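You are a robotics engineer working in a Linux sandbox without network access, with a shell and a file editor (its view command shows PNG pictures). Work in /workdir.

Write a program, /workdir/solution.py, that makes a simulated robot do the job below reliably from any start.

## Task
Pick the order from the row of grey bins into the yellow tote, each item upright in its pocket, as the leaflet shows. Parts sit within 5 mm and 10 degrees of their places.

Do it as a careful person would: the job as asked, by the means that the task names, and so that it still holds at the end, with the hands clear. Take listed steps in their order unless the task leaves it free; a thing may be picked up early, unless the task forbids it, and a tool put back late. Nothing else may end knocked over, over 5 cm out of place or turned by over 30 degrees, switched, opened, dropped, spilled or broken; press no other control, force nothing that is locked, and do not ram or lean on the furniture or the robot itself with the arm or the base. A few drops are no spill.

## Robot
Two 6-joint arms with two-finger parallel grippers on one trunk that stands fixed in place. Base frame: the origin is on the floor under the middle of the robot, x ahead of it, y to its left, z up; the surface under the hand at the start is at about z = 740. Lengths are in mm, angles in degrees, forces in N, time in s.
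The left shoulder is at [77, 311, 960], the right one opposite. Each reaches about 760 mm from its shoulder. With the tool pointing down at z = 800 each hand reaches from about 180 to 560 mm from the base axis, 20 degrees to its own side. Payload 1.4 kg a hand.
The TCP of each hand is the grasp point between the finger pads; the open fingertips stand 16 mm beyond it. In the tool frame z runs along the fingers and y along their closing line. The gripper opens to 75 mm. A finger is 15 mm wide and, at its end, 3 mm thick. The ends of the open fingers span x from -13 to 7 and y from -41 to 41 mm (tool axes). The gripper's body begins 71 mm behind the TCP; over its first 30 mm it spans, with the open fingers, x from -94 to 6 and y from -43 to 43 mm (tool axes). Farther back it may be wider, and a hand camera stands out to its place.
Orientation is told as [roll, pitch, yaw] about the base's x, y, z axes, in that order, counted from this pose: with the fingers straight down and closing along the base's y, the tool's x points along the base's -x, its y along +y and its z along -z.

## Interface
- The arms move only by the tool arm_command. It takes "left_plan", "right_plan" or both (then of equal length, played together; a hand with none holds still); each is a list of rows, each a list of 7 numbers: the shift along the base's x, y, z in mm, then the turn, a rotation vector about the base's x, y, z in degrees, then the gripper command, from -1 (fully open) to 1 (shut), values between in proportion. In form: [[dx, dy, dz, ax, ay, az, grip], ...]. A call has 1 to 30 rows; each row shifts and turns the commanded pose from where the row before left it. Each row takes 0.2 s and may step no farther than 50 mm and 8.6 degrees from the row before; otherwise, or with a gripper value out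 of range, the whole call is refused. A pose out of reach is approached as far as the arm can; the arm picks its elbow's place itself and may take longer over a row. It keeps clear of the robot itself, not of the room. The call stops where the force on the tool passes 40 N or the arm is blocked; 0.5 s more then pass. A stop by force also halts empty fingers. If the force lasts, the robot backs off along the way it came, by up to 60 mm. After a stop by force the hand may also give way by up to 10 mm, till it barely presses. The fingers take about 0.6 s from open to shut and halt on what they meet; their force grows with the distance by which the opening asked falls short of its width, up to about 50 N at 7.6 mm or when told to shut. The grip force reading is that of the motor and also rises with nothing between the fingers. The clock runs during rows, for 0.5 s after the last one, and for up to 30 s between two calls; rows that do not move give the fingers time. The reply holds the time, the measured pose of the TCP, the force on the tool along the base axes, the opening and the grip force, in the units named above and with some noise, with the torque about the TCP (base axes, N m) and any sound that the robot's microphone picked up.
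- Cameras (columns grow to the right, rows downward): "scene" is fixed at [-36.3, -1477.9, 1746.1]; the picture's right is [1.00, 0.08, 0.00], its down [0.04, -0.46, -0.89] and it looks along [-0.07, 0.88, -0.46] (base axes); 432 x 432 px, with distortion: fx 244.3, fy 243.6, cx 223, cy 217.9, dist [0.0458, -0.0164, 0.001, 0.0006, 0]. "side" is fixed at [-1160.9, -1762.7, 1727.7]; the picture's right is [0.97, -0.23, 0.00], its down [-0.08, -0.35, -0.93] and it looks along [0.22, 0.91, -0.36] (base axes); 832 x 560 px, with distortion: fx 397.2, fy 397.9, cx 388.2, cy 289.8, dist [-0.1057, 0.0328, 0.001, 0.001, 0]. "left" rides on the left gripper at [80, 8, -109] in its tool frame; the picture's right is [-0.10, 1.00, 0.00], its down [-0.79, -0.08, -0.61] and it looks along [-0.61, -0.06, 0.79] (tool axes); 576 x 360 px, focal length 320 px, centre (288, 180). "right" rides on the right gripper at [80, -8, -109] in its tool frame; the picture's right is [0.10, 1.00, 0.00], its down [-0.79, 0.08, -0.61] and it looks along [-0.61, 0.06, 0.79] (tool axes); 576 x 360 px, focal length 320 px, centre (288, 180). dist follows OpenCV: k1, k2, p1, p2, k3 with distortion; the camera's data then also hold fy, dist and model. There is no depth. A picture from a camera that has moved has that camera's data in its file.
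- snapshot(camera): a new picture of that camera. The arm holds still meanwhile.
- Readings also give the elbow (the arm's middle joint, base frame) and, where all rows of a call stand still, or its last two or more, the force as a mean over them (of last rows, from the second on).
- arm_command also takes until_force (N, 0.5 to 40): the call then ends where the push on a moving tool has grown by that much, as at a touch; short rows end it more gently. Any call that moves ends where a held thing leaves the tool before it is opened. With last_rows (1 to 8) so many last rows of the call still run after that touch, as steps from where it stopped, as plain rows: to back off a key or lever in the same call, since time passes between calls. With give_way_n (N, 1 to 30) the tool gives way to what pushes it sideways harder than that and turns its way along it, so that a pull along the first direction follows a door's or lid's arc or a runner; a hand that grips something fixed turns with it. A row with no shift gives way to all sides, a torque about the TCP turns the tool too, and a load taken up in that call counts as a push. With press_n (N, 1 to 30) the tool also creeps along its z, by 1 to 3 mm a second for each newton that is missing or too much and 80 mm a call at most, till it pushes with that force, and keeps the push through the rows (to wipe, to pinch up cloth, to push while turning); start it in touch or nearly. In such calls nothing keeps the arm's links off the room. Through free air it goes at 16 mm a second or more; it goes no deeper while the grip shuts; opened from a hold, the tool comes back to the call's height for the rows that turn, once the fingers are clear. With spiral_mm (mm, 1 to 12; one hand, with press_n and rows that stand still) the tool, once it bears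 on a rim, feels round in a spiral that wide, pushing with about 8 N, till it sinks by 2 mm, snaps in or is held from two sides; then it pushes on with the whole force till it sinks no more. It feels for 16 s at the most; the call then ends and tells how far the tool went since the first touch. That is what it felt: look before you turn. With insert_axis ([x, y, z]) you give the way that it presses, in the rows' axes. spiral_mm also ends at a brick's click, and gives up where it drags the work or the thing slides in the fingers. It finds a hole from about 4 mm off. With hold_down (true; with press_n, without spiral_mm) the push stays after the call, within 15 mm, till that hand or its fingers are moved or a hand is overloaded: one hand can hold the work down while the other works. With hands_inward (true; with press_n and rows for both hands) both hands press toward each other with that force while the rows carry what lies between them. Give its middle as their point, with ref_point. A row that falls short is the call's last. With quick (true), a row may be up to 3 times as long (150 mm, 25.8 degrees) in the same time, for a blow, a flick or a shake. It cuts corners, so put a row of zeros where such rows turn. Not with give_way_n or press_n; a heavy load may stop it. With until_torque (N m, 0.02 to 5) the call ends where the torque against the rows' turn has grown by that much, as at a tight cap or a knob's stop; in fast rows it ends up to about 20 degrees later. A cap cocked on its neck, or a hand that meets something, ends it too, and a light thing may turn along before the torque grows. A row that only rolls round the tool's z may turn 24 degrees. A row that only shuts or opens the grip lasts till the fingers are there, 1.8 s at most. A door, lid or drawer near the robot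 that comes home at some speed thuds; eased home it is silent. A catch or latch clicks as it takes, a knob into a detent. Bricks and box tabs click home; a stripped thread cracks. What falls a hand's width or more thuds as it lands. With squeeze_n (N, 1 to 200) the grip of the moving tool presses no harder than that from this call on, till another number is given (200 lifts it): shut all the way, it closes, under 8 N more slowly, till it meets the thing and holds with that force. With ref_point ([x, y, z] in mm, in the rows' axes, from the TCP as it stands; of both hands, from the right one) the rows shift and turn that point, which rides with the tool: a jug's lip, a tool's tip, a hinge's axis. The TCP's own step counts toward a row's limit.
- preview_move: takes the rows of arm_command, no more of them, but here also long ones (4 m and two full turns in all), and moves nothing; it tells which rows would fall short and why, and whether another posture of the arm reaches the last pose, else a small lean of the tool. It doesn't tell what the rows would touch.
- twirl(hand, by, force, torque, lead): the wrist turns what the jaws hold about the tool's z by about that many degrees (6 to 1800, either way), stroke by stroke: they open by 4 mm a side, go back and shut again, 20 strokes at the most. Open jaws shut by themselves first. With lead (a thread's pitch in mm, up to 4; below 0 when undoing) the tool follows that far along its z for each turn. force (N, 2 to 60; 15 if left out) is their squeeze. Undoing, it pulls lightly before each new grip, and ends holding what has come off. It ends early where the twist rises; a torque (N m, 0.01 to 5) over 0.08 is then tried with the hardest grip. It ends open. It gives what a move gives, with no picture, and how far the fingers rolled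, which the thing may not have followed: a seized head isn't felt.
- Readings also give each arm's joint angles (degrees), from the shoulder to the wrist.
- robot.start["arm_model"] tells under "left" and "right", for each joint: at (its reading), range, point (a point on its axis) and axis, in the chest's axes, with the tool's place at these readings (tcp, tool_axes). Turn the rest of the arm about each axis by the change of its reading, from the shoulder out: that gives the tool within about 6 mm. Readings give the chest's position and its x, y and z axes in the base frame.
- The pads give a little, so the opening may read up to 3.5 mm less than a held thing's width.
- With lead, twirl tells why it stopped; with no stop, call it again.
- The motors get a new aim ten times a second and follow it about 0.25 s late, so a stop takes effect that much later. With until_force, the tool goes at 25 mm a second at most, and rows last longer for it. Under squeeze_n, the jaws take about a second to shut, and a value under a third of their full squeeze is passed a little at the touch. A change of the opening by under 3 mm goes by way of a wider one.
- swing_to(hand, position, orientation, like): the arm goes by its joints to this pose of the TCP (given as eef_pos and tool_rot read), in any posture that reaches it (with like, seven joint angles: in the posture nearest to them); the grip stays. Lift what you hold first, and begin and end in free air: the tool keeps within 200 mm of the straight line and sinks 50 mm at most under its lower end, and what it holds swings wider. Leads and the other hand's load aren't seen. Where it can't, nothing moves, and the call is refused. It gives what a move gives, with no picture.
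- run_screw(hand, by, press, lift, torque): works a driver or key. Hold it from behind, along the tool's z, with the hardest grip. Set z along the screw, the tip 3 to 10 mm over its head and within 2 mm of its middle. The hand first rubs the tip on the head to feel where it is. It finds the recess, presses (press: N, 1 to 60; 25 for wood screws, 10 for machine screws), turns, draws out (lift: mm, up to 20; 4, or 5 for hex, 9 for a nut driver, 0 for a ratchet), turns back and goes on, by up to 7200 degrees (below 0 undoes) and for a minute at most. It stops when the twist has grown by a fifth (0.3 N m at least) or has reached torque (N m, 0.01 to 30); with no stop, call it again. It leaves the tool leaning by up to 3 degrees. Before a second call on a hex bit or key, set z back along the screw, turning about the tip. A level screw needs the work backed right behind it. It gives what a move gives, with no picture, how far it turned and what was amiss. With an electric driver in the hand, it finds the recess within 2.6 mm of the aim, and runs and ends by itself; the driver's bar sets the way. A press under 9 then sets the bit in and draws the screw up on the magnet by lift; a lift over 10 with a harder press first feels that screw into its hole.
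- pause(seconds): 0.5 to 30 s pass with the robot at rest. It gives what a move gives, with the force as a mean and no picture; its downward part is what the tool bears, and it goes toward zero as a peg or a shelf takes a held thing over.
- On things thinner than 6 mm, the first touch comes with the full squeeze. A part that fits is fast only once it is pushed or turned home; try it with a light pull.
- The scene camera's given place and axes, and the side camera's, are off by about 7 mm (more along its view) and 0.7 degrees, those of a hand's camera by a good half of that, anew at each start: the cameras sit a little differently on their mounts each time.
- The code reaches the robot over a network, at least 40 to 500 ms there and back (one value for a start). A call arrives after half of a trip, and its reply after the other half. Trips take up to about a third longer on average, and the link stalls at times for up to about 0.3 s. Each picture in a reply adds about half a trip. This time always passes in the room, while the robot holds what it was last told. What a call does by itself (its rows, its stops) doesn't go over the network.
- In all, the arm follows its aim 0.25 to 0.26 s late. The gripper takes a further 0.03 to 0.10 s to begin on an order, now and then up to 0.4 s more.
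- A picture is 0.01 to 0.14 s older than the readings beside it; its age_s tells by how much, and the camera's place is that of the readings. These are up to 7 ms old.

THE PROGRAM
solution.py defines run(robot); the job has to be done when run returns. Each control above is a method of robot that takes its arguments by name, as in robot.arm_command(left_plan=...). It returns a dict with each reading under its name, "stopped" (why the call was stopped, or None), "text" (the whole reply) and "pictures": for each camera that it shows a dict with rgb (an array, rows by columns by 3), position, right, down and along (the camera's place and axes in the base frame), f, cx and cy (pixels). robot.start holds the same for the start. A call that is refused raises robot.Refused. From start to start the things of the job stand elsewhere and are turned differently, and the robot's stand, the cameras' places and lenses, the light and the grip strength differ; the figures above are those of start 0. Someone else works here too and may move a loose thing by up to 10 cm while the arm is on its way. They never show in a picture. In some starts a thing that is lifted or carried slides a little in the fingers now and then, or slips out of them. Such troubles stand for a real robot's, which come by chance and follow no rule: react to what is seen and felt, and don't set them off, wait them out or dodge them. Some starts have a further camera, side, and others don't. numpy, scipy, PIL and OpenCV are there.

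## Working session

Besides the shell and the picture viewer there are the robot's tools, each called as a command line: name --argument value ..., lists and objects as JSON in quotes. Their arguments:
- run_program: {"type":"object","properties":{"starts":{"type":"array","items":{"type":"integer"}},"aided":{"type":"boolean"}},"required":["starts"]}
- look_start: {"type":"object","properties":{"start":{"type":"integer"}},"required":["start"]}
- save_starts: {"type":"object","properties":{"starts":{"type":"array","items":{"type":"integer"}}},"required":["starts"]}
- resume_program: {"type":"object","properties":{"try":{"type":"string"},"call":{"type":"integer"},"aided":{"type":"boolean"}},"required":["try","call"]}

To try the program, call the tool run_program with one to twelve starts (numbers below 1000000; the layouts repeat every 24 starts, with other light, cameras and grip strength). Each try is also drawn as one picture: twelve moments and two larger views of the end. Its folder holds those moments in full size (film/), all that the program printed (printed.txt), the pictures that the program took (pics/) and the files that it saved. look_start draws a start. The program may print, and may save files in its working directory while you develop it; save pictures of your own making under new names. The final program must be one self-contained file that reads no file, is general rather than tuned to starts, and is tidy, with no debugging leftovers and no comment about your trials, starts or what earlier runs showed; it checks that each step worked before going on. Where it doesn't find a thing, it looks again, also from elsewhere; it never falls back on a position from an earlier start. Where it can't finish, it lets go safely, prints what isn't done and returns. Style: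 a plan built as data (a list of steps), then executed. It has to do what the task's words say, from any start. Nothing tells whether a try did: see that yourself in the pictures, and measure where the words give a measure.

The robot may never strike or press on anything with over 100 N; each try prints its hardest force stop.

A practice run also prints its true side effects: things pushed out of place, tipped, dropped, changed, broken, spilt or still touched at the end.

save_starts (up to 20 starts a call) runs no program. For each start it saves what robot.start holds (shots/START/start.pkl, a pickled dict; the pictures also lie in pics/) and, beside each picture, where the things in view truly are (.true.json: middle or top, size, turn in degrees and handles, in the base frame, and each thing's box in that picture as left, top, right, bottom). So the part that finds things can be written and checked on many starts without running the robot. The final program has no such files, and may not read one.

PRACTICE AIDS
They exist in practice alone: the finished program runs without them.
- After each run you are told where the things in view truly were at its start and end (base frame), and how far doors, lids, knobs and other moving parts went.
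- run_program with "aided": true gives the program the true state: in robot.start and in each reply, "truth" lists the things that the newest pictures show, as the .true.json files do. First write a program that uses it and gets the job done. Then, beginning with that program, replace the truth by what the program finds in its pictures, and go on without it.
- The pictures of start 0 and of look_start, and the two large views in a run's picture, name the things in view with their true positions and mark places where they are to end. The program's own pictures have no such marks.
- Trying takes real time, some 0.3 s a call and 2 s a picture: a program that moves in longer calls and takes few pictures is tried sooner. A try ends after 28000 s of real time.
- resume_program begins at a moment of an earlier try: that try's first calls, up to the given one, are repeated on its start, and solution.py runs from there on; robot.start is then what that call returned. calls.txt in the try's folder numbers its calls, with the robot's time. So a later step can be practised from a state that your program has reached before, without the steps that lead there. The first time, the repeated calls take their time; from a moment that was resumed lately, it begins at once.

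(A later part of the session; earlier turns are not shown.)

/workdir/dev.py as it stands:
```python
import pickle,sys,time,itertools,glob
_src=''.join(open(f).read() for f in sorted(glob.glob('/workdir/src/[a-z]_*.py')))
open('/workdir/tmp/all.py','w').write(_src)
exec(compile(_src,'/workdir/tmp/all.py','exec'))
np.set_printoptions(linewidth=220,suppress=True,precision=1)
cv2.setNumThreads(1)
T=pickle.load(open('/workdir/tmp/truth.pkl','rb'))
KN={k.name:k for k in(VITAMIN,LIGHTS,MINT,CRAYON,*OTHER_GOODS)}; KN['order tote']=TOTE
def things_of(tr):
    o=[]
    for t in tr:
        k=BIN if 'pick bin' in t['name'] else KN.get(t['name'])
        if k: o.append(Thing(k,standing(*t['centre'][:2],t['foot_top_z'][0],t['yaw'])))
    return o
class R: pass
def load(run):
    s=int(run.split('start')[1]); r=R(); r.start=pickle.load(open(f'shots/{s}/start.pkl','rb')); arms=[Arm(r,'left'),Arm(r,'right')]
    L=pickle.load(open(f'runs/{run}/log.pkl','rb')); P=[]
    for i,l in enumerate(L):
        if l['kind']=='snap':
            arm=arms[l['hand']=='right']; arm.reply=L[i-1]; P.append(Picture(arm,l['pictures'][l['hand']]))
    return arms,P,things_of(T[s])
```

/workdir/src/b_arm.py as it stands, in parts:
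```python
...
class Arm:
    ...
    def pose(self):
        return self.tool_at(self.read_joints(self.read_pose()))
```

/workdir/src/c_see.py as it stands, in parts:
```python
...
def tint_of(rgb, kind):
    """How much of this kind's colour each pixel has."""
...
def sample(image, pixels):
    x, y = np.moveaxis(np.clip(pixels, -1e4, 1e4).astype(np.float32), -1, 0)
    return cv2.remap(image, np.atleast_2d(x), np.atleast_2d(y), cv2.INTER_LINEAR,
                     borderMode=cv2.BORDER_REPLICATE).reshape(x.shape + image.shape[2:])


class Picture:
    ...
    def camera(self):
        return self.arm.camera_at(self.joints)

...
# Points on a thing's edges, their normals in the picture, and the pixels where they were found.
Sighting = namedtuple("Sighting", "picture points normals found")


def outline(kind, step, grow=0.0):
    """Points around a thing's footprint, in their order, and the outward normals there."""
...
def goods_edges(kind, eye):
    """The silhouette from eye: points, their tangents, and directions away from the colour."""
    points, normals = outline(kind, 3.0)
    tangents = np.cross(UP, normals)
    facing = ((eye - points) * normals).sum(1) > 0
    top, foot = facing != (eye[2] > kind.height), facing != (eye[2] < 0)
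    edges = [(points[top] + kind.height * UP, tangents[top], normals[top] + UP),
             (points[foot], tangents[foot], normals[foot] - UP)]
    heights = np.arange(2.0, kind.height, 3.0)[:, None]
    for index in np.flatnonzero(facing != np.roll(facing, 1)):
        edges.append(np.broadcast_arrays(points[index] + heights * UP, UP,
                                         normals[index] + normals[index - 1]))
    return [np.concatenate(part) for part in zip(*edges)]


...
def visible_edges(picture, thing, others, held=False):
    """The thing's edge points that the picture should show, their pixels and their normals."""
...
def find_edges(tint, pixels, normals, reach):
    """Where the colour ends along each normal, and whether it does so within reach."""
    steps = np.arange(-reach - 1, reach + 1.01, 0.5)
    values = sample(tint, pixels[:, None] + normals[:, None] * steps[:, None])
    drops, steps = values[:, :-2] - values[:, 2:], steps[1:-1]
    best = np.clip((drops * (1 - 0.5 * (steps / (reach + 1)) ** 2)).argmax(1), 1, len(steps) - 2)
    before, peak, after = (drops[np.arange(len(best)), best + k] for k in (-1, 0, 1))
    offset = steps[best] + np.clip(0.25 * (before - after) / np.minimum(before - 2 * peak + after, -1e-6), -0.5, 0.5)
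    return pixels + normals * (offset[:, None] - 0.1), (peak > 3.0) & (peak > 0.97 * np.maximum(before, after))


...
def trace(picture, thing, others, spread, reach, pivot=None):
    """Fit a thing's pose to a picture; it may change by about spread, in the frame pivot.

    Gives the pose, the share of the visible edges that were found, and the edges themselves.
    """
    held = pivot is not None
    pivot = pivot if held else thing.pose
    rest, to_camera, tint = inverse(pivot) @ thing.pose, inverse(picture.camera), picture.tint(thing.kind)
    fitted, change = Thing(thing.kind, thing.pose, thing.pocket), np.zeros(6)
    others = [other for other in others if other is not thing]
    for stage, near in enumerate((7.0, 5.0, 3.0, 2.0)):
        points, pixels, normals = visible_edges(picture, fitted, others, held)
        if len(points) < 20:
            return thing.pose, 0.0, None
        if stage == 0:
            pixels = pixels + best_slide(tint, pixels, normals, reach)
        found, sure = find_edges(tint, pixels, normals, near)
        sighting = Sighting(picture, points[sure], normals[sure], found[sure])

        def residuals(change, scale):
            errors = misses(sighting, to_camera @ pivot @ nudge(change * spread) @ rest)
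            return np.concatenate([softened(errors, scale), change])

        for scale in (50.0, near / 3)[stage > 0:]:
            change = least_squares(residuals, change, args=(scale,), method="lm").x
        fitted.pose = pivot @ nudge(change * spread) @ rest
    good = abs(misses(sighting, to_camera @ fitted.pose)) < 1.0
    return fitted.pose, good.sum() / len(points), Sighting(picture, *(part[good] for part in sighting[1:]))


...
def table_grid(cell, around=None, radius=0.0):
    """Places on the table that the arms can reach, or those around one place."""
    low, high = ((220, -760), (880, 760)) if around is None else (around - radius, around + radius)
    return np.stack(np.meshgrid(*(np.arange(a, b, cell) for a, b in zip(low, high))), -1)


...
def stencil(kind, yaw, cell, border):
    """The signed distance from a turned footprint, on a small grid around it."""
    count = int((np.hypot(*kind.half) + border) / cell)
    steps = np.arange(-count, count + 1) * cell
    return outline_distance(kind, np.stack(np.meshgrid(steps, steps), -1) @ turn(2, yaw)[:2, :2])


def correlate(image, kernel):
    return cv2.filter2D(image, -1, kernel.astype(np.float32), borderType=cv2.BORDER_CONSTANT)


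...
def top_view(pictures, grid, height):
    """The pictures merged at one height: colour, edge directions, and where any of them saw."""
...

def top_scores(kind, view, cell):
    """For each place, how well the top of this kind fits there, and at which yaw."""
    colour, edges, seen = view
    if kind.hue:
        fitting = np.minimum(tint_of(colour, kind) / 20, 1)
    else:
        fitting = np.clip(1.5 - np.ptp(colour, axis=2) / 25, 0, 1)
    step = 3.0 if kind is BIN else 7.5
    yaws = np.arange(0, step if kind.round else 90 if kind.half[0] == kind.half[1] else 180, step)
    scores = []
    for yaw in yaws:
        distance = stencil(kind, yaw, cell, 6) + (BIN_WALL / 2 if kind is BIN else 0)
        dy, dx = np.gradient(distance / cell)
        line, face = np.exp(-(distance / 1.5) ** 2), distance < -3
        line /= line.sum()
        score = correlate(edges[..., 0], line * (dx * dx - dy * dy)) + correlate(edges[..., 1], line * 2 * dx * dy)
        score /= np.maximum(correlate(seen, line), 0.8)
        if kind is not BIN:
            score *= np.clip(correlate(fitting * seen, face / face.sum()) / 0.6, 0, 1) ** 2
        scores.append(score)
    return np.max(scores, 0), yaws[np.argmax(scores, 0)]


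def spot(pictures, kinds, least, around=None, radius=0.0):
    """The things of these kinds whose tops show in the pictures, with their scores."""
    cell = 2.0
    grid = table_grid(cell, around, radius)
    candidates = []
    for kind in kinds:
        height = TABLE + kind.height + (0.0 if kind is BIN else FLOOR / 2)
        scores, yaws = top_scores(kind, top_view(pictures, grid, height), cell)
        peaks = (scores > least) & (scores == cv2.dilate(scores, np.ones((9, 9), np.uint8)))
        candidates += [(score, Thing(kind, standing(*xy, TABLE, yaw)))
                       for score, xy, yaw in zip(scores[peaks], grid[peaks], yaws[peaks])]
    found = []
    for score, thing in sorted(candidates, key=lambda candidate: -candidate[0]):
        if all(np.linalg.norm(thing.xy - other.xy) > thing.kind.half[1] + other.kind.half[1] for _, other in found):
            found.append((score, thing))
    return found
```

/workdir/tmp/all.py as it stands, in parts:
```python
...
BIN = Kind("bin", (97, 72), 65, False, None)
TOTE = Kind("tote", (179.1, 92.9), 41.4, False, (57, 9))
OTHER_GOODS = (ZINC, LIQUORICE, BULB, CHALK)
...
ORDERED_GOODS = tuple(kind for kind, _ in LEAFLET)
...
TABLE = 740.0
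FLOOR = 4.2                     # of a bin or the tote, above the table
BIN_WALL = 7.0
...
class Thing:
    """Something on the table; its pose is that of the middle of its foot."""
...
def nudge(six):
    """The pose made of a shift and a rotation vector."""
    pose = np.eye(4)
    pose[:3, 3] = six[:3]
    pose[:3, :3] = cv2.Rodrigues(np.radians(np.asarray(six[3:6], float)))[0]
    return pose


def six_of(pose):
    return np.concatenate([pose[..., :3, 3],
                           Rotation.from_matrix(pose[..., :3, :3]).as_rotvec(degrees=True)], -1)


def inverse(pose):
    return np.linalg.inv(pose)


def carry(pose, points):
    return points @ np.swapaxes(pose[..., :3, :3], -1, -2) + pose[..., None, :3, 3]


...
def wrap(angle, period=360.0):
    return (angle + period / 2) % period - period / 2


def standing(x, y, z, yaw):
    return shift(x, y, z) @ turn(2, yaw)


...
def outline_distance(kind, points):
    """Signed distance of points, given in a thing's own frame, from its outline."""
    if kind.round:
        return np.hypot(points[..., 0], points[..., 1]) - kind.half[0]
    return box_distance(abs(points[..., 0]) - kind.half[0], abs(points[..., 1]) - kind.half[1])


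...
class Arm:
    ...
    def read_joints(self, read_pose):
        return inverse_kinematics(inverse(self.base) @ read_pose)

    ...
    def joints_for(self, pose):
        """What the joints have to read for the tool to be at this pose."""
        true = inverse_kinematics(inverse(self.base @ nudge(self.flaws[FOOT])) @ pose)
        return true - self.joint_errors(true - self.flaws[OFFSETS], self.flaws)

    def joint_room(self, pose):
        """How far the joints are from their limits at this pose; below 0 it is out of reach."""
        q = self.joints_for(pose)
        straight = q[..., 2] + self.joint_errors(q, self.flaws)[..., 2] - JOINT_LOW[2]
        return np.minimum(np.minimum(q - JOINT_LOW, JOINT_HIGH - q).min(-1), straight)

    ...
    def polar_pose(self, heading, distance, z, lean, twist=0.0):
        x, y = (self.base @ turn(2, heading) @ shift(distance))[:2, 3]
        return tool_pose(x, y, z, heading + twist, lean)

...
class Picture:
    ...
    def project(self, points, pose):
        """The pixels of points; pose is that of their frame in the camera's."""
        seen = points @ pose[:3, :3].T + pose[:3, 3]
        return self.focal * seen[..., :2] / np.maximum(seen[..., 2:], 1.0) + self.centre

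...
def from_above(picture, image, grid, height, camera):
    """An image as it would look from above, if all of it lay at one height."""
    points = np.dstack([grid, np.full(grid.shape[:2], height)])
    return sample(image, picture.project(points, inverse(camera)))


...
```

View /workdir/tmp/m.png

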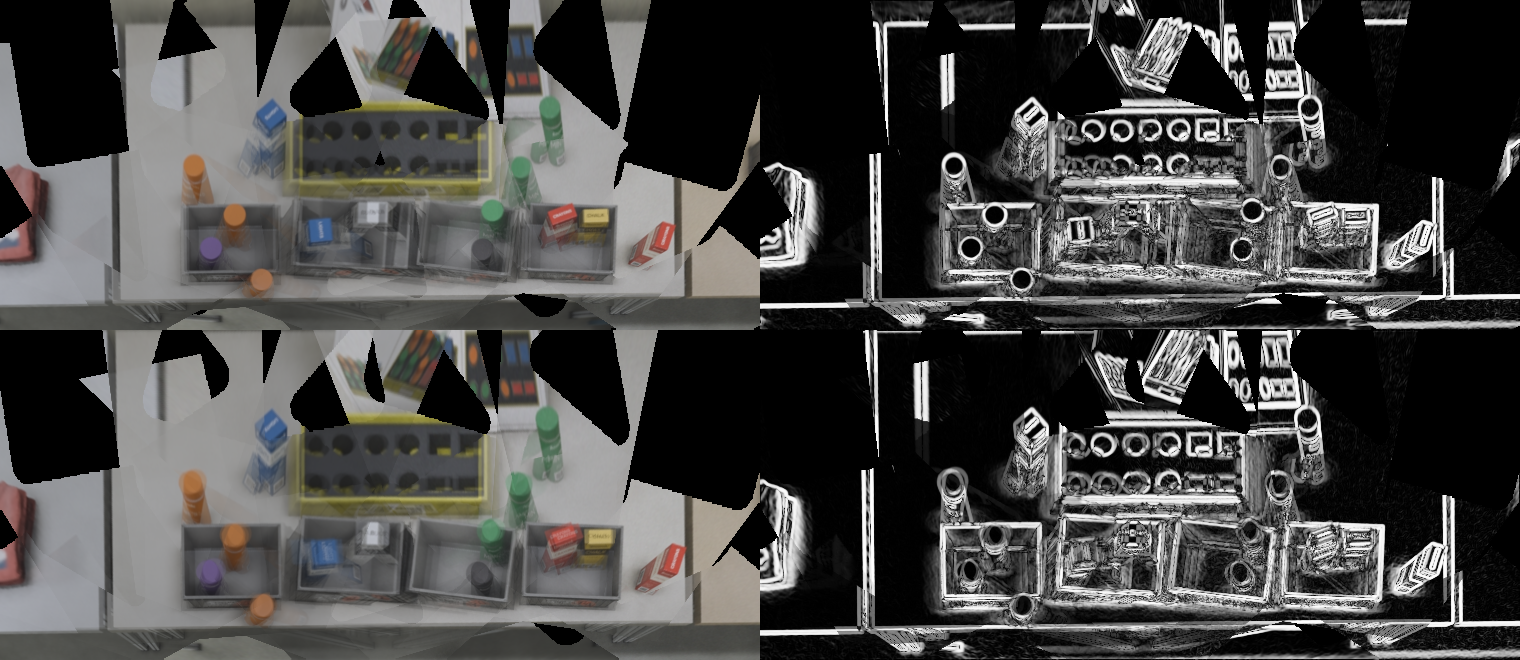

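```bash
cd /workdir
python3 - <<'E'
s=open('/workdir/src/c_see.py').read()
a=s.index('def top_scores')
s=s[:a]+'''def top_scores(kind, view, cell):
    """For each place, how well the top of this kind fits there, and at which yaw."""
    colour, edges, seen = view
    if kind is BIN:
        yaws = np.arange(57.0, 124.0, 3.0)
    else:
        yaws = np.arange(0.0, 1 if kind.round else 90 if kind.half[0] == kind.half[1] else 180, 7.5)
    fitting = tint_of(colour, kind) / 20 if kind.hue else 1.5 - np.ptp(colour, axis=2) / 25
    fitting = np.clip(fitting, 0, 1) * seen
    scores = []
    for yaw in yaws:
        distance = stencil(kind, yaw, cell, 6) + (BIN_WALL / 2 if kind is BIN else 0)
        dy, dx = np.gradient(distance / cell)
        line, face = np.exp(-(distance / 1.5) ** 2), distance < -3

        def along(part):
            part = part / part.sum()
            return (correlate(edges[..., 0], part * (dx * dx - dy * dy))
                    + correlate(edges[..., 1], part * 2 * dx * dy)) / np.maximum(correlate(seen, part), 0.7)

        if kind is BIN:
            sides = [along(line * (dx * x + dy * y > 0.7)) for x, y in ((1, 0), (0, 1), (-1, 0), (0, -1))]
            scores.append((np.mean(sides, 0) + np.min(sides, 0)) / 2)
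        else:
            scores.append(along(line) * np.clip(correlate(fitting, face / face.sum()) / 0.6, 0, 1) ** 2)
    return np.max(scores, 0), yaws[np.argmax(scores, 0)]


def tops_of(kind, pictures, around=None, radius=0.0):
    """Things of this kind that the pictures may show, with their scores, the best first."""
    cell = 2.5 if kind is BIN else 2.0
    grid = table_grid(cell, around, radius)
    height = TABLE + kind.height + (0.0 if kind is BIN else FLOOR / 2)
    scores, yaws = top_scores(kind, top_view(pictures, grid, height), cell)
    peaks = (scores > 0.3) & (scores == cv2.dilate(scores, np.ones((9, 9), np.uint8)))
    return sorted(((score, Thing(kind, standing(*xy, TABLE, yaw)))
                   for score, xy, yaw in zip(scores[peaks], grid[peaks], yaws[peaks])), key=lambda top: -top[0])


def stands_in(thing, container):
    return outline_distance(container.kind, carry(inverse(container.pose), thing.pose[None, :3, 3]))[0] < 0


def overlaps(thing, other):
    points, _ = outline(thing.kind, 10.0, -8.0)
    points = carry(inverse(other.pose) @ thing.pose, points)
    return stands_in(thing, other) or outline_distance(other.kind, points).min() < 0


def grounded(thing, world):
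    """The thing's pose, upright on the table or on the floor of the bin that it stands in."""
    raised = any(other.kind is BIN and stands_in(thing, other) for other in world)
    return standing(*thing.xy, TABLE + FLOOR * raised, thing.yaw)


ON_THE_TABLE = np.array([15, 15, 1.0, 0.3, 0.3, 6])


def confirm(thing, pictures, world):
    """Fit the thing to the pictures that show it best; gives the share of its edges found."""
    def size(picture):
        points, _, _ = visible_edges(picture, thing, world)
        return len(points) / np.linalg.norm(picture.camera[:3, 3] - thing.pose[:3, 3])

    thing.pose = grounded(thing, world)
    fits = [trace(picture, thing, world, ON_THE_TABLE, 6) for picture in sorted(pictures, key=size)[-3:]]
    fits = [fit for fit in fits if fit.sighting]
    if not fits:
        return 0.0
    weights = [len(fit.sighting.points) ** 2 + 1 for fit in fits]
    change = np.average([six_of(inverse(thing.pose) @ fit.pose) for fit in fits], 0, weights)
    thing.pose = thing.pose @ nudge(change)
    thing.pose = grounded(thing, world)
    return np.average([fit.match for fit in fits], 0, weights)


def find_bins(pictures, tote):
    bins = []
    for score, candidate in tops_of(BIN, pictures):
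        if score > 0.4 and not any(overlaps(candidate, other) for other in [tote, *bins]):
            bins.append(candidate)
    return bins


def find_goods(kind, pictures, world, most, around=None, radius=0.0):
    """Up to so many standing goods of one kind, in places where nothing is known to stand."""
    found = []
    for score, thing in tops_of(kind, pictures, around, radius)[:most + 8]:
        if len(found) == most or any(other.kind is not BIN and overlaps(thing, other) for other in world + found):
            continue
        thing.pose = grounded(thing, world)
        if confirm(thing, pictures, world + found) > 0.45 if kind.hue else thing.pose[2, 3] > TABLE:
            found.append(thing)
    return found
'''
s=s.replace('''Sighting = namedtuple("Sighting", "picture points normals found")
''','''Sighting = namedtuple("Sighting", "picture points normals found")
# A fitted pose, the share of the visible edges that were found, and those edges.
Fit = namedtuple("Fit", "pose match sighting")
''')
s=s.replace('''    """Fit a thing's pose to a picture; it may change by about spread, in the frame pivot.

    Gives the pose, the share of the visible edges that were found, and the edges themselves.
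    """''','''    """Fit a thing's pose to a picture; it may change by about spread, in the frame pivot."""''')
s=s.replace("return thing.pose, 0.0, None","return Fit(thing.pose, 0.0, None)")
s=s.replace("return fitted.pose, good.sum() / len(points), Sighting(picture, *(part[good] for part in sighting[1:]))","return Fit(fitted.pose, good.sum() / len(points), Sighting(picture, *(part[good] for part in sighting[1:])))")
open('/workdir/src/c_see.py','w').write(s)
E
cat > t25.py <<'E'
from dev import *
import dev
FL=pickle.load(open('tmp/flaws.pkl','rb'))
log=[]; _c=confirm
def conf(t,p,w):
    m=_c(t,p,w); t.m=m; log.append(t); return m
dev.confirm=conf
for s in(1,2,3,6,8,10,13,17):
    t0=time.time(); arms,P,W=load(f'008_start{s}'); tt=[t for t in W if t.kind is TOTE][0]
    for a,f in zip(arms,FL[s][0]): a.flaws=f
    G=FL[s][1]@inverse(tt.pose)
    for t in W: t.pose=G@t.pose
    pics=P[:4]+P[9:13]+[P[5],P[14]]; world=[Thing(TOTE,FL[s][1])]
    bs=[round(float(a),2) for a,b in tops_of(BIN,pics) if not overlaps(b,world[0])][:30]
    world+=find_bins(pics,world[0]); log.clear()
    for k in ORDERED_GOODS+OTHER_GOODS: world+=find_goods(k,pics,world,9 if k.hue else 1)
    o=[]; fp=[]; used=[]; pairs=[]
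    for t in world[1:]:
        m=[w for w in W if w.kind is t.kind and np.linalg.norm(w.xy-t.xy)<20]
        if m: used+=m; pairs.append((t,m[0]))
        else: fp.append(f'{t.kind.name[:3]}{getattr(t,"m",0):.2f}{t.xy}')
    g=least_squares(lambda x:np.concatenate([(standing(x[0],x[1],0,x[2])@w.pose)[:2,3]-t.xy for t,w in pairs]),np.zeros(3)); E=g.fun.reshape(-1,2)
    for (t,w),e in zip(pairs,E):
        k=t.kind; o.append(f'{k.name[:3]}{getattr(t,"m",0):.2f}/{np.linalg.norm(e):.0f}'+('' if k.round else f'/{wrap(w.yaw+g.x[2]-t.yaw,90 if k.half[0]==k.half[1] else 180):.0f}'))
    print(s,g.x,' '.join(o),f'{time.time()-t0:.1f}s\n     FALSE',fp,'MISSED',[(w.kind.name,w.xy) for w in W if w not in used and w.kind is not TOTE],'rejected',sorted([round(float(t.m),2) for t in log if t not in world])[-3:],'binscore',[round(float(a),2) for a,b in tops_of(BIN,pics) if all(not overlaps(b,w) for w in W if w.kind in(BIN,TOTE))][:2],[round(float(max(a for a,b in tops_of(BIN,pics,w.xy,160) if np.linalg.norm(b.xy-w.xy)<20)),2) for w in W if w.kind is BIN])
E
python3 t25.py
```

```text
1 [-2.  -4.7  0.2] bin0.00/1/1 bin0.00/1/0 bin0.00/2/-4 bin0.00/2/0 vit0.73/1 vit0.61/3 vit0.69/1 fai0.46/2/-1 fai0.51/8/2 min0.57/2 min0.57/2 cra0.52/3/-0 cra0.55/2/1 zin0.54/3 cha0.62/1/2 14.4s
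     FALSE ['liq0.00[426. 250.]', 'bul0.00[438. 292.]'] MISSED [('mint tin', array([ 666.5, -181.2])), ('bulb box', array([435. , 250.7])), ('liquorice tin', array([422.5, -27.1]))] rejected [0.39, 0.4, 0.43] binscore [] [0.63, 0.72, 0.77, 0.44]
2 [-2.9 -5.3  0.5] bin0.00/1/0 bin0.00/2/-1 bin0.00/0/1 bin0.00/1/0 vit0.70/0 vit0.58/1 vit0.82/1 fai0.47/1/-0 fai0.58/2/0 min0.66/2 min0.56/0 min0.64/1 cra0.61/1/2 cra0.65/3/-0 liq0.00/1 bul0.00/2/-3 cha0.82/0/-0 13.7s
     FALSE [] MISSED [('zinc jar', array([381.8, 318. ]))] rejected [0.24, 0.3, 0.44] binscore [] [0.78, 0.68, 0.6, 0.68]
3 [-2.5  2.  -0.3] bin0.00/1/-1 bin0.00/1/-1 bin0.00/1/-1 bin0.00/1/-1 vit0.78/1 vit0.78/1 vit0.81/2 fai0.49/1/-1 fai0.59/1/0 min0.59/1 min0.61/2 cra0.51/1/-2 cra0.60/2/-0 liq0.00/2 bul0.00/1/4 cha0.69/1/0 14.3s
     FALSE ['bin0.00[777.5  27.5]'] MISSED [('mint tin', array([ 516.1, -100.6])), ('zinc jar', array([353.7, 534.1]))] rejected [0.37, 0.39, 0.43] binscore [0.43] [0.76, 0.54, 0.81, 0.72]
6 [-2.2  4.8 -0.4] bin0.00/0/1 bin0.00/1/1 bin0.00/0/-0 bin0.00/2/-0 vit0.71/1 vit0.88/1 vit0.82/1 fai0.47/2/1 fai0.55/1/6 min0.61/2 min0.62/2 min0.54/2 cra0.60/1/-0 cra0.72/2/3 zin0.50/2 liq0.00/1 bul0.00/1/-1 cha0.80/1/-0 cha0.80/1/1 14.2s
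     FALSE ['cha0.48[ 321.  -672.5]', 'cha0.50[510.4 -21.2]'] MISSED [] rejected [0.25, 0.31, 0.39] binscore [] [0.74, 0.79, 0.57, 0.63]
8 [-1.6  0.8 -0.1] bin0.00/0/-2 bin0.00/1/0 bin0.00/1/1 bin0.00/1/-1 vit0.72/2 vit0.61/1 vit0.77/1 fai0.54/1/1 fai0.63/1/1 min0.61/2 min0.64/2 min0.76/1 cra0.59/1/-0 cra0.77/0/-0 zin0.61/0 liq0.00/0 bul0.00/1/4 cha0.79/0/1 cha0.81/1/-1 12.0s
     FALSE [] MISSED [] rejected [0.32, 0.36, 0.4] binscore [] [0.62, 0.75, 0.72, 0.7]
10 [-0.6 -4.2  0.4] bin0.00/1/1 bin0.00/2/1 bin0.00/1/1 bin0.00/2/1 vit0.66/1 vit0.72/3 vit0.73/3 fai0.49/5/-0 min0.59/2 min0.70/1 min0.49/2 cra0.61/1/3 cra0.78/1/-0 zin0.75/1 liq0.00/1 bul0.00/0/3 cha0.67/1/-1 14.1s
     FALSE [] MISSED [('fairy light box', array([351.4,  61.8]))] rejected [0.32, 0.35, 0.43] binscore [0.31, 0.31] [0.59, 0.72, 0.84, 0.67]
13 [-1.3 -5.6  0.5] bin0.00/1/-0 bin0.00/1/1 bin0.00/2/1 bin0.00/2/-1 vit0.62/3 vit0.74/2 vit0.70/1 min0.58/1 min0.54/2 min0.56/1 cra0.57/1/-1 cra0.70/2/-1 zin0.51/3 liq0.00/2 bul0.00/0/1 cha0.77/1/0 13.3s
     FALSE [] MISSED [('fairy light box', array([367.9, 289.6])), ('fairy light box', array([438.9, 303.8]))] rejected [0.35, 0.36, 0.44] binscore [0.33] [0.86, 0.77, 0.7, 0.53]
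17 [-3.1  0.7 -0. ] bin0.00/2/1 bin0.00/2/1 bin0.00/2/-3 bin0.00/2/0 vit0.63/0 vit0.76/3 vit0.76/1 fai0.56/2/1 min0.46/2 min0.67/3 min0.58/1 cra0.59/1/0 cra0.58/1/3 zin0.55/1 liq0.00/2 bul0.00/1/2 cha0.67/3/-1 cha0.59/2/-0 12.5s
     FALSE ['fai0.48[ 830.8 -177.4]'] MISSED [('fairy light box', array([378.7,  45.3]))] rejected [0.32, 0.38, 0.4] binscore [] [0.73, 0.67, 0.54, 0.51]
```

```bash
cd /workdir && cat >> dev.py <<'E'
def show(p,thing,world,fit,held=False,size=300):
    t=Thing(thing.kind,fit.pose,thing.pocket); pts,px,n=visible_edges(p,t,[w for w in world if w is not thing],held)
    if not len(px): px=p.project(np.array([[0,0,0.],[0,0,86]]),inverse(p.camera)@t.pose)
    c=(px.min(0)+px.max(0))/2; k=size/(np.ptp(px,axis=0).max()+30); M=np.array([[-k,0,size/2+k*c[0]],[0,-k,size/2+k*c[1]]])
    im=cv2.warpAffine(np.clip(p.rgb*1.3,0,255).astype('u1'),M,(size,size),flags=cv2.INTER_CUBIC)
    for q in px: cv2.circle(im,tuple((M@[*q,1]).round().astype(int).tolist()),1,(255,0,255),-1)
    if fit.sighting:
        for q in fit.sighting.found: cv2.circle(im,tuple((M@[*q,1]).round().astype(int).tolist()),1,(0,255,255),-1)
    cv2.putText(im,f'{fit.match:.2f}',(3,15),0,.5,(255,255,255)); return im
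def sheet(ims,cols,path='/workdir/tmp/m.png'):
    ims=list(ims)+[0*ims[0]]*(-len(ims)%cols)
    cv2.imwrite(path,np.vstack([np.hstack(ims[i:i+cols]) for i in range(0,len(ims),cols)])[...,::-1])
E
cat > t26.py <<'E'
from dev import *
FL=pickle.load(open('tmp/flaws.pkl','rb')); ims=[]
for s in(13,):
    arms,P,W=load(f'008_start{s}'); tt=[t for t in W if t.kind is TOTE][0]
    for a,f in zip(arms,FL[s][0]): a.flaws=f
    G=FL[s][1]@inverse(tt.pose)
    for t in W: t.pose=G@t.pose
    pics=P[:4]+P[9:13]+[P[5],P[14]]
    for t in W:
        if t.kind.hue and t.kind is not TOTE:
            for p in sorted(pics,key=lambda p:len(visible_edges(p,t,W)[0])/np.linalg.norm(p.camera[:3,3]-t.pose[:3,3]))[-1:]:
                ims.append(show(p,t,W,trace(p,t,W,ON_THE_TABLE,10),size=380))
sheet(ims,4)
E
python3 t26.py
```

```text
(no output)
```

View /workdir/tmp/m.png

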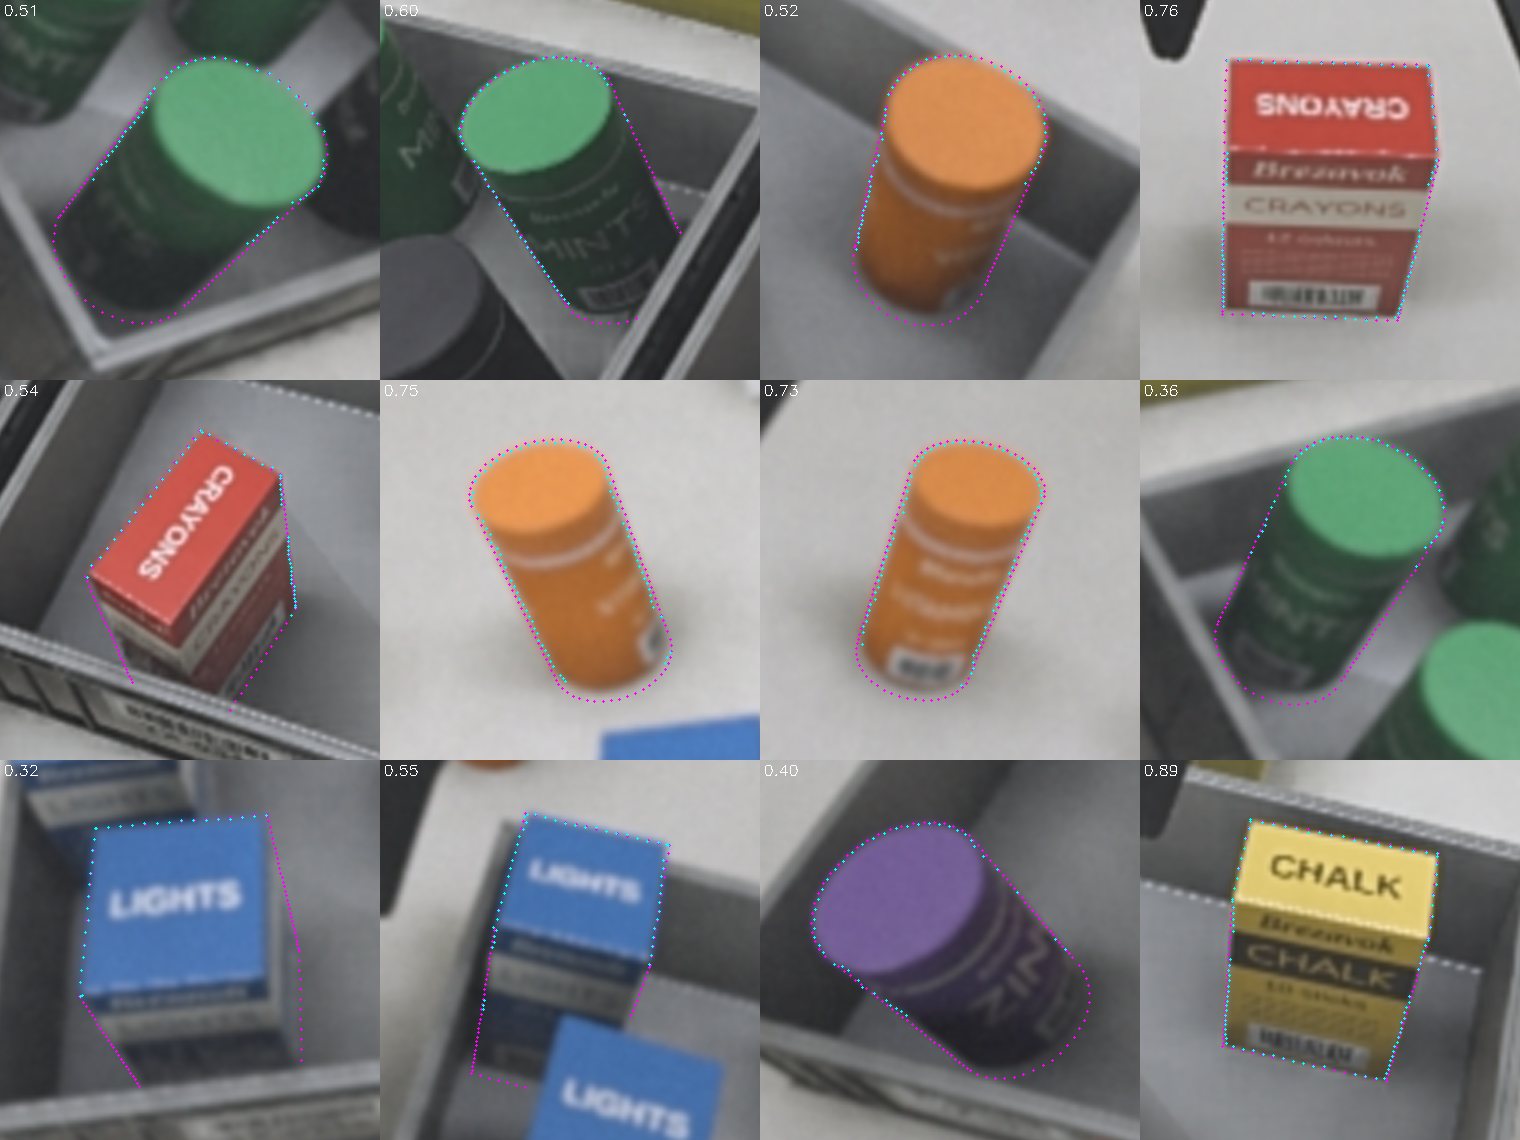

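```bash
cd /workdir && python3 - <<'E'
s=open('/workdir/src/c_see.py').read()
a=s.index('def find_bins')
s=s[:a]+'''def find_bins(pictures, tote):
    bins = []
    for score, candidate in tops_of(BIN, pictures):
        if score > 0.38 and candidate.xy[0] < tote.xy[0] and not any(overlaps(candidate, other) for other in [tote, *bins]):
            bins.append(candidate)
    return bins


def find_goods(wanted, pictures, world, around=None, radius=0.0):
    """Standing goods, where nothing is known to stand; wanted tells how many of each kind.

    More than that are only believed where they show clearly.
    """
    def free(thing, others):
        return not any(other.kind is not BIN and overlaps(thing, other) for other in others)

    candidates = []
    for kind, count in wanted.items():
        tops = []
        for score, thing in tops_of(kind, pictures, around, radius):
            thing.pose = grounded(thing, world)
            in_a_bin = thing.pose[2, 3] > TABLE
            if len(tops) < count + 4 and free(thing, world + tops) and (kind in ORDERED_GOODS or in_a_bin):
                tops.append(thing)
                candidates.append((score * (0.4 + confirm(thing, pictures, world) if kind.hue else 1.0), thing))
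    found = []
    for score, thing in sorted(candidates, key=lambda candidate: -candidate[0]):
        expected = sum(other.kind is thing.kind for other in found) < wanted[thing.kind]
        if score > (0.38 if expected else 0.7) and free(thing, world + found):
            thing.score = score
            found.append(thing)
    return found
'''
s=s.replace('''    values = sample(tint, pixels[:, None] + normals[:, None] * steps[:, None])
''','''    lines, along = pixels[:, None] + normals[:, None] * steps[:, None], normals[:, None, ::-1] * (1, -1)
    values = np.mean([sample(tint, lines + aside * along) for aside in (-1, 0, 1)], 0)
''').replace("(peak > 3.0)","(peak > 1.5)")
s=s.replace('''    top, foot = facing != (eye[2] > kind.height), facing != (eye[2] < 0)
''','''    top, foot = facing != (eye[2] > kind.height), facing != (eye[2] < 0)
''')
open('/workdir/src/c_see.py','w').write(s)
s=open('/workdir/t25.py').read()
s=s.replace("for k in ORDERED_GOODS+OTHER_GOODS: world+=find_goods(k,pics,world,9 if k.hue else 1)","wanted={**{k:len(p) for k,p in LEAFLET},**{k:1 for k in OTHER_GOODS}}; world+=find_goods(wanted,pics,world); extra=find_goods({k:1 for k in wanted},pics,world)")
s=s.replace('"m",0','"score",0')
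a=s.index("'rejected'")
s=s[:a]+"'next',[(t.kind.name[:3],round(t.score,2),t.xy) for t in extra][:4])\n"
s=s.replace("    bs=","    #bs=")
open('/workdir/t25.py','w').write(s)
E
python3 t25.py
```

```text
1 [-2.1 -5.2  0.2] bin0.00/1/2 bin0.00/1/1 bin0.00/3/-3 bin0.00/2/1 vit1.04/1 zin0.92/2 vit0.90/3 vit0.87/3 bul0.82/2/3 min0.81/1 fai0.74/2/-1 min0.73/3 fai0.71/2/-1 cha0.71/1/2 cra0.63/1/-0 cra0.62/2/0 liq0.51/1 16.5s
     FALSE [] MISSED [('mint tin', array([ 666.5, -181.2]))] next [('bul', np.float32(0.43), array([438., 292.]))]
2 [-3.1 -5.1  0.5] bin0.00/1/0 bin0.00/2/-1 bin0.00/1/1 bin0.00/1/0 cha1.10/0/-0 vit1.04/0 min0.93/2 cra0.92/1/-0 bul0.88/2/-3 vit0.87/2 cra0.87/1/2 vit0.84/0 zin0.83/1 fai0.82/1/-1 fai0.80/0/-1 min0.77/1 min0.73/1 liq0.67/1 17.6s
     FALSE [] MISSED [] next [('bul', np.float32(0.41), array([ 366., -474.]))]
3 [-2.5  1.9 -0.3] bin0.00/1/-1 bin0.00/2/-1 bin0.00/1/-1 bin0.00/1/-1 vit1.11/1 cha1.01/1/0 fai0.91/1/-0 zin0.85/1 bul0.83/1/4 fai0.81/1/0 vit0.80/1 min0.78/1 cra0.78/2/-1 min0.73/2 cra0.72/0/0 vit0.69/3 min0.61/1 liq0.50/2 17.8s
     FALSE [] MISSED [] next [('bul', np.float32(0.45), array([402., 544.]))]
6 [-2.   4.5 -0.4] bin0.00/1/1 bin0.00/1/1 bin0.00/0/-0 bin0.00/1/-0 vit1.04/1 cha1.00/1/0 vit0.95/1 vit0.91/1 zin0.90/2 bul0.84/1/-1 cra0.83/2/3 min0.82/1 cra0.78/1/-1 fai0.77/1/1 fai0.71/0/6 liq0.69/1 min0.65/2 min0.58/3 17.4s
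     FALSE [] MISSED [] next [('bul', np.float32(0.39), array([ 456., -314.]))]
8 [-1.5  0.8 -0.1] bin0.00/0/-2 bin0.00/1/0 bin0.00/1/1 bin0.00/0/-1 vit1.04/2 zin0.99/0 min0.90/2 fai0.90/1/1 fai0.89/1/1 vit0.86/1 cha0.85/0/1 bul0.85/1/4 vit0.85/1 min0.84/1 cra0.82/1/-1 min0.79/2 cra0.79/1/-1 liq0.50/0 16.6s
     FALSE [] MISSED [] next [('cha', np.float64(0.4), array([ 439.6, -372.4])), ('bul', np.float32(0.4), array([ 484., -326.]))]
10 [-0.6 -4.7  0.5] bin0.00/2/1 bin0.00/1/1 bin0.00/1/1 bin0.00/2/1 zin1.06/1 cha1.00/1/-2 vit0.91/1 vit0.90/2 cra0.88/1/-0 cra0.88/1/2 bul0.87/1/3 min0.79/2 fai0.76/5/-0 min0.75/1 vit0.68/3 liq0.66/1 fai0.64/1/1 min0.49/2 16.5s
     FALSE [] MISSED [] next [('bul', np.float32(0.44), array([422.,  20.]))]
13 [-1.2 -5.6  0.5] bin0.00/1/-0 bin0.00/1/1 bin0.00/2/1 bin0.00/2/-1 cha1.00/1/0 vit0.94/2 vit0.92/3 zin0.90/3 bul0.89/0/1 cra0.88/2/-1 cra0.85/1/-1 vit0.83/2 min0.81/2 min0.80/1 min0.77/3 fai0.74/1/0 fai0.71/2/-3 liq0.54/2 16.1s
     FALSE [] MISSED [] next [('bul', np.float32(0.43), array([380., 546.]))]
17 [-2.6 -0.6  0.1] bin0.00/2/1 bin0.00/4/1 bin0.00/2/-3 bin0.00/1/0 cha0.92/3/-1 cra0.79/1/2 cra0.79/3/-0 min0.77/2 vit0.77/1 vit0.76/3 bul0.71/1/2 zin0.67/1 min0.66/3 min0.65/3 fai0.64/3/1 vit0.58/1 liq0.57/1 fai0.45/8/1 15.9s
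     FALSE [] MISSED [] next [('bul', np.float32(0.39), array([ 492., -264.]))]
```

```bash
cd /workdir && cat > t27.py <<'E'
from dev import *
arms,P,W=load('008_start6')
print([(r,z,l,np.round(arms[0].read_joints(arms[0].polar_pose(0,r,z,l))[1:4]).tolist()) for r,z,l in[(260,1000,0),(230,1010,0),(300,1040,12),(330,1040,18),(360,1020,15),(400,1000,12)]])
its=np.array([t.xy for s in T for t in things_of(T[s]) if t.kind is not TOTE and t.kind is not BIN]); print(its.min(0),its.max(0))
g=table_grid(4.); ims=[]
for views in([(h,260,1000,0) for h in(-35,-10,15,40)],[(-30,240,1000,0),(-35,340,1030,14),(-12,340,1030,14),(0,240,1000,0),(12,340,1030,14),(38,260,1000,0)],[(-35,280,1020,6),(-15,380,1020,14),(-8,240,1000,0),(10,380,1020,14),(18,260,1000,0),(42,300,1010,5)]):
    tot=0
    for a in arms:
        for h,r,z,l in views:
            p=P[0]; p.arm=a; p.joints=a.joints_for(a.polar_pose(-a.side*h,r,z,l)); assert a.joint_room(a.polar_pose(-a.side*h,r,z,l))>0
            c=p.camera; v=cv2.erode(from_above(p,p.free(8),g,828,c),np.ones((11,11)))>.5; d=c[2,3]-828
            tot=tot+v*(d/np.sqrt(((g-c[:2,3])**2).sum(-1)+d*d)>.33)
    im=cv2.applyColorMap((np.minimum(tot,4)*60).astype('u1'),cv2.COLORMAP_VIRIDIS)[...,::-1].copy()
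    for x,y in its: im[int((y+760)/4),int((x-220)/4)]=(255,0,0)
    ims.append(cv2.resize(im.transpose(1,0,2)[::-1,::-1],None,fx=2,fy=2,interpolation=0))
sheet(ims,1)
E
python3 t27.py
```

```text
[(260, 1000, 0, [7.0, 93.0, 80.0]), (230, 1010, 0, [1.0, 97.0, 82.0]), (300, 1040, 12, [6.0, 83.0, 78.0]), (330, 1040, 18, [7.0, 83.0, 72.0]), (360, 1020, 15, [16.0, 76.0, 73.0]), (400, 1000, 12, [29.0, 63.0, 76.0])]
[ 238. -576.] [741. 612.]
```

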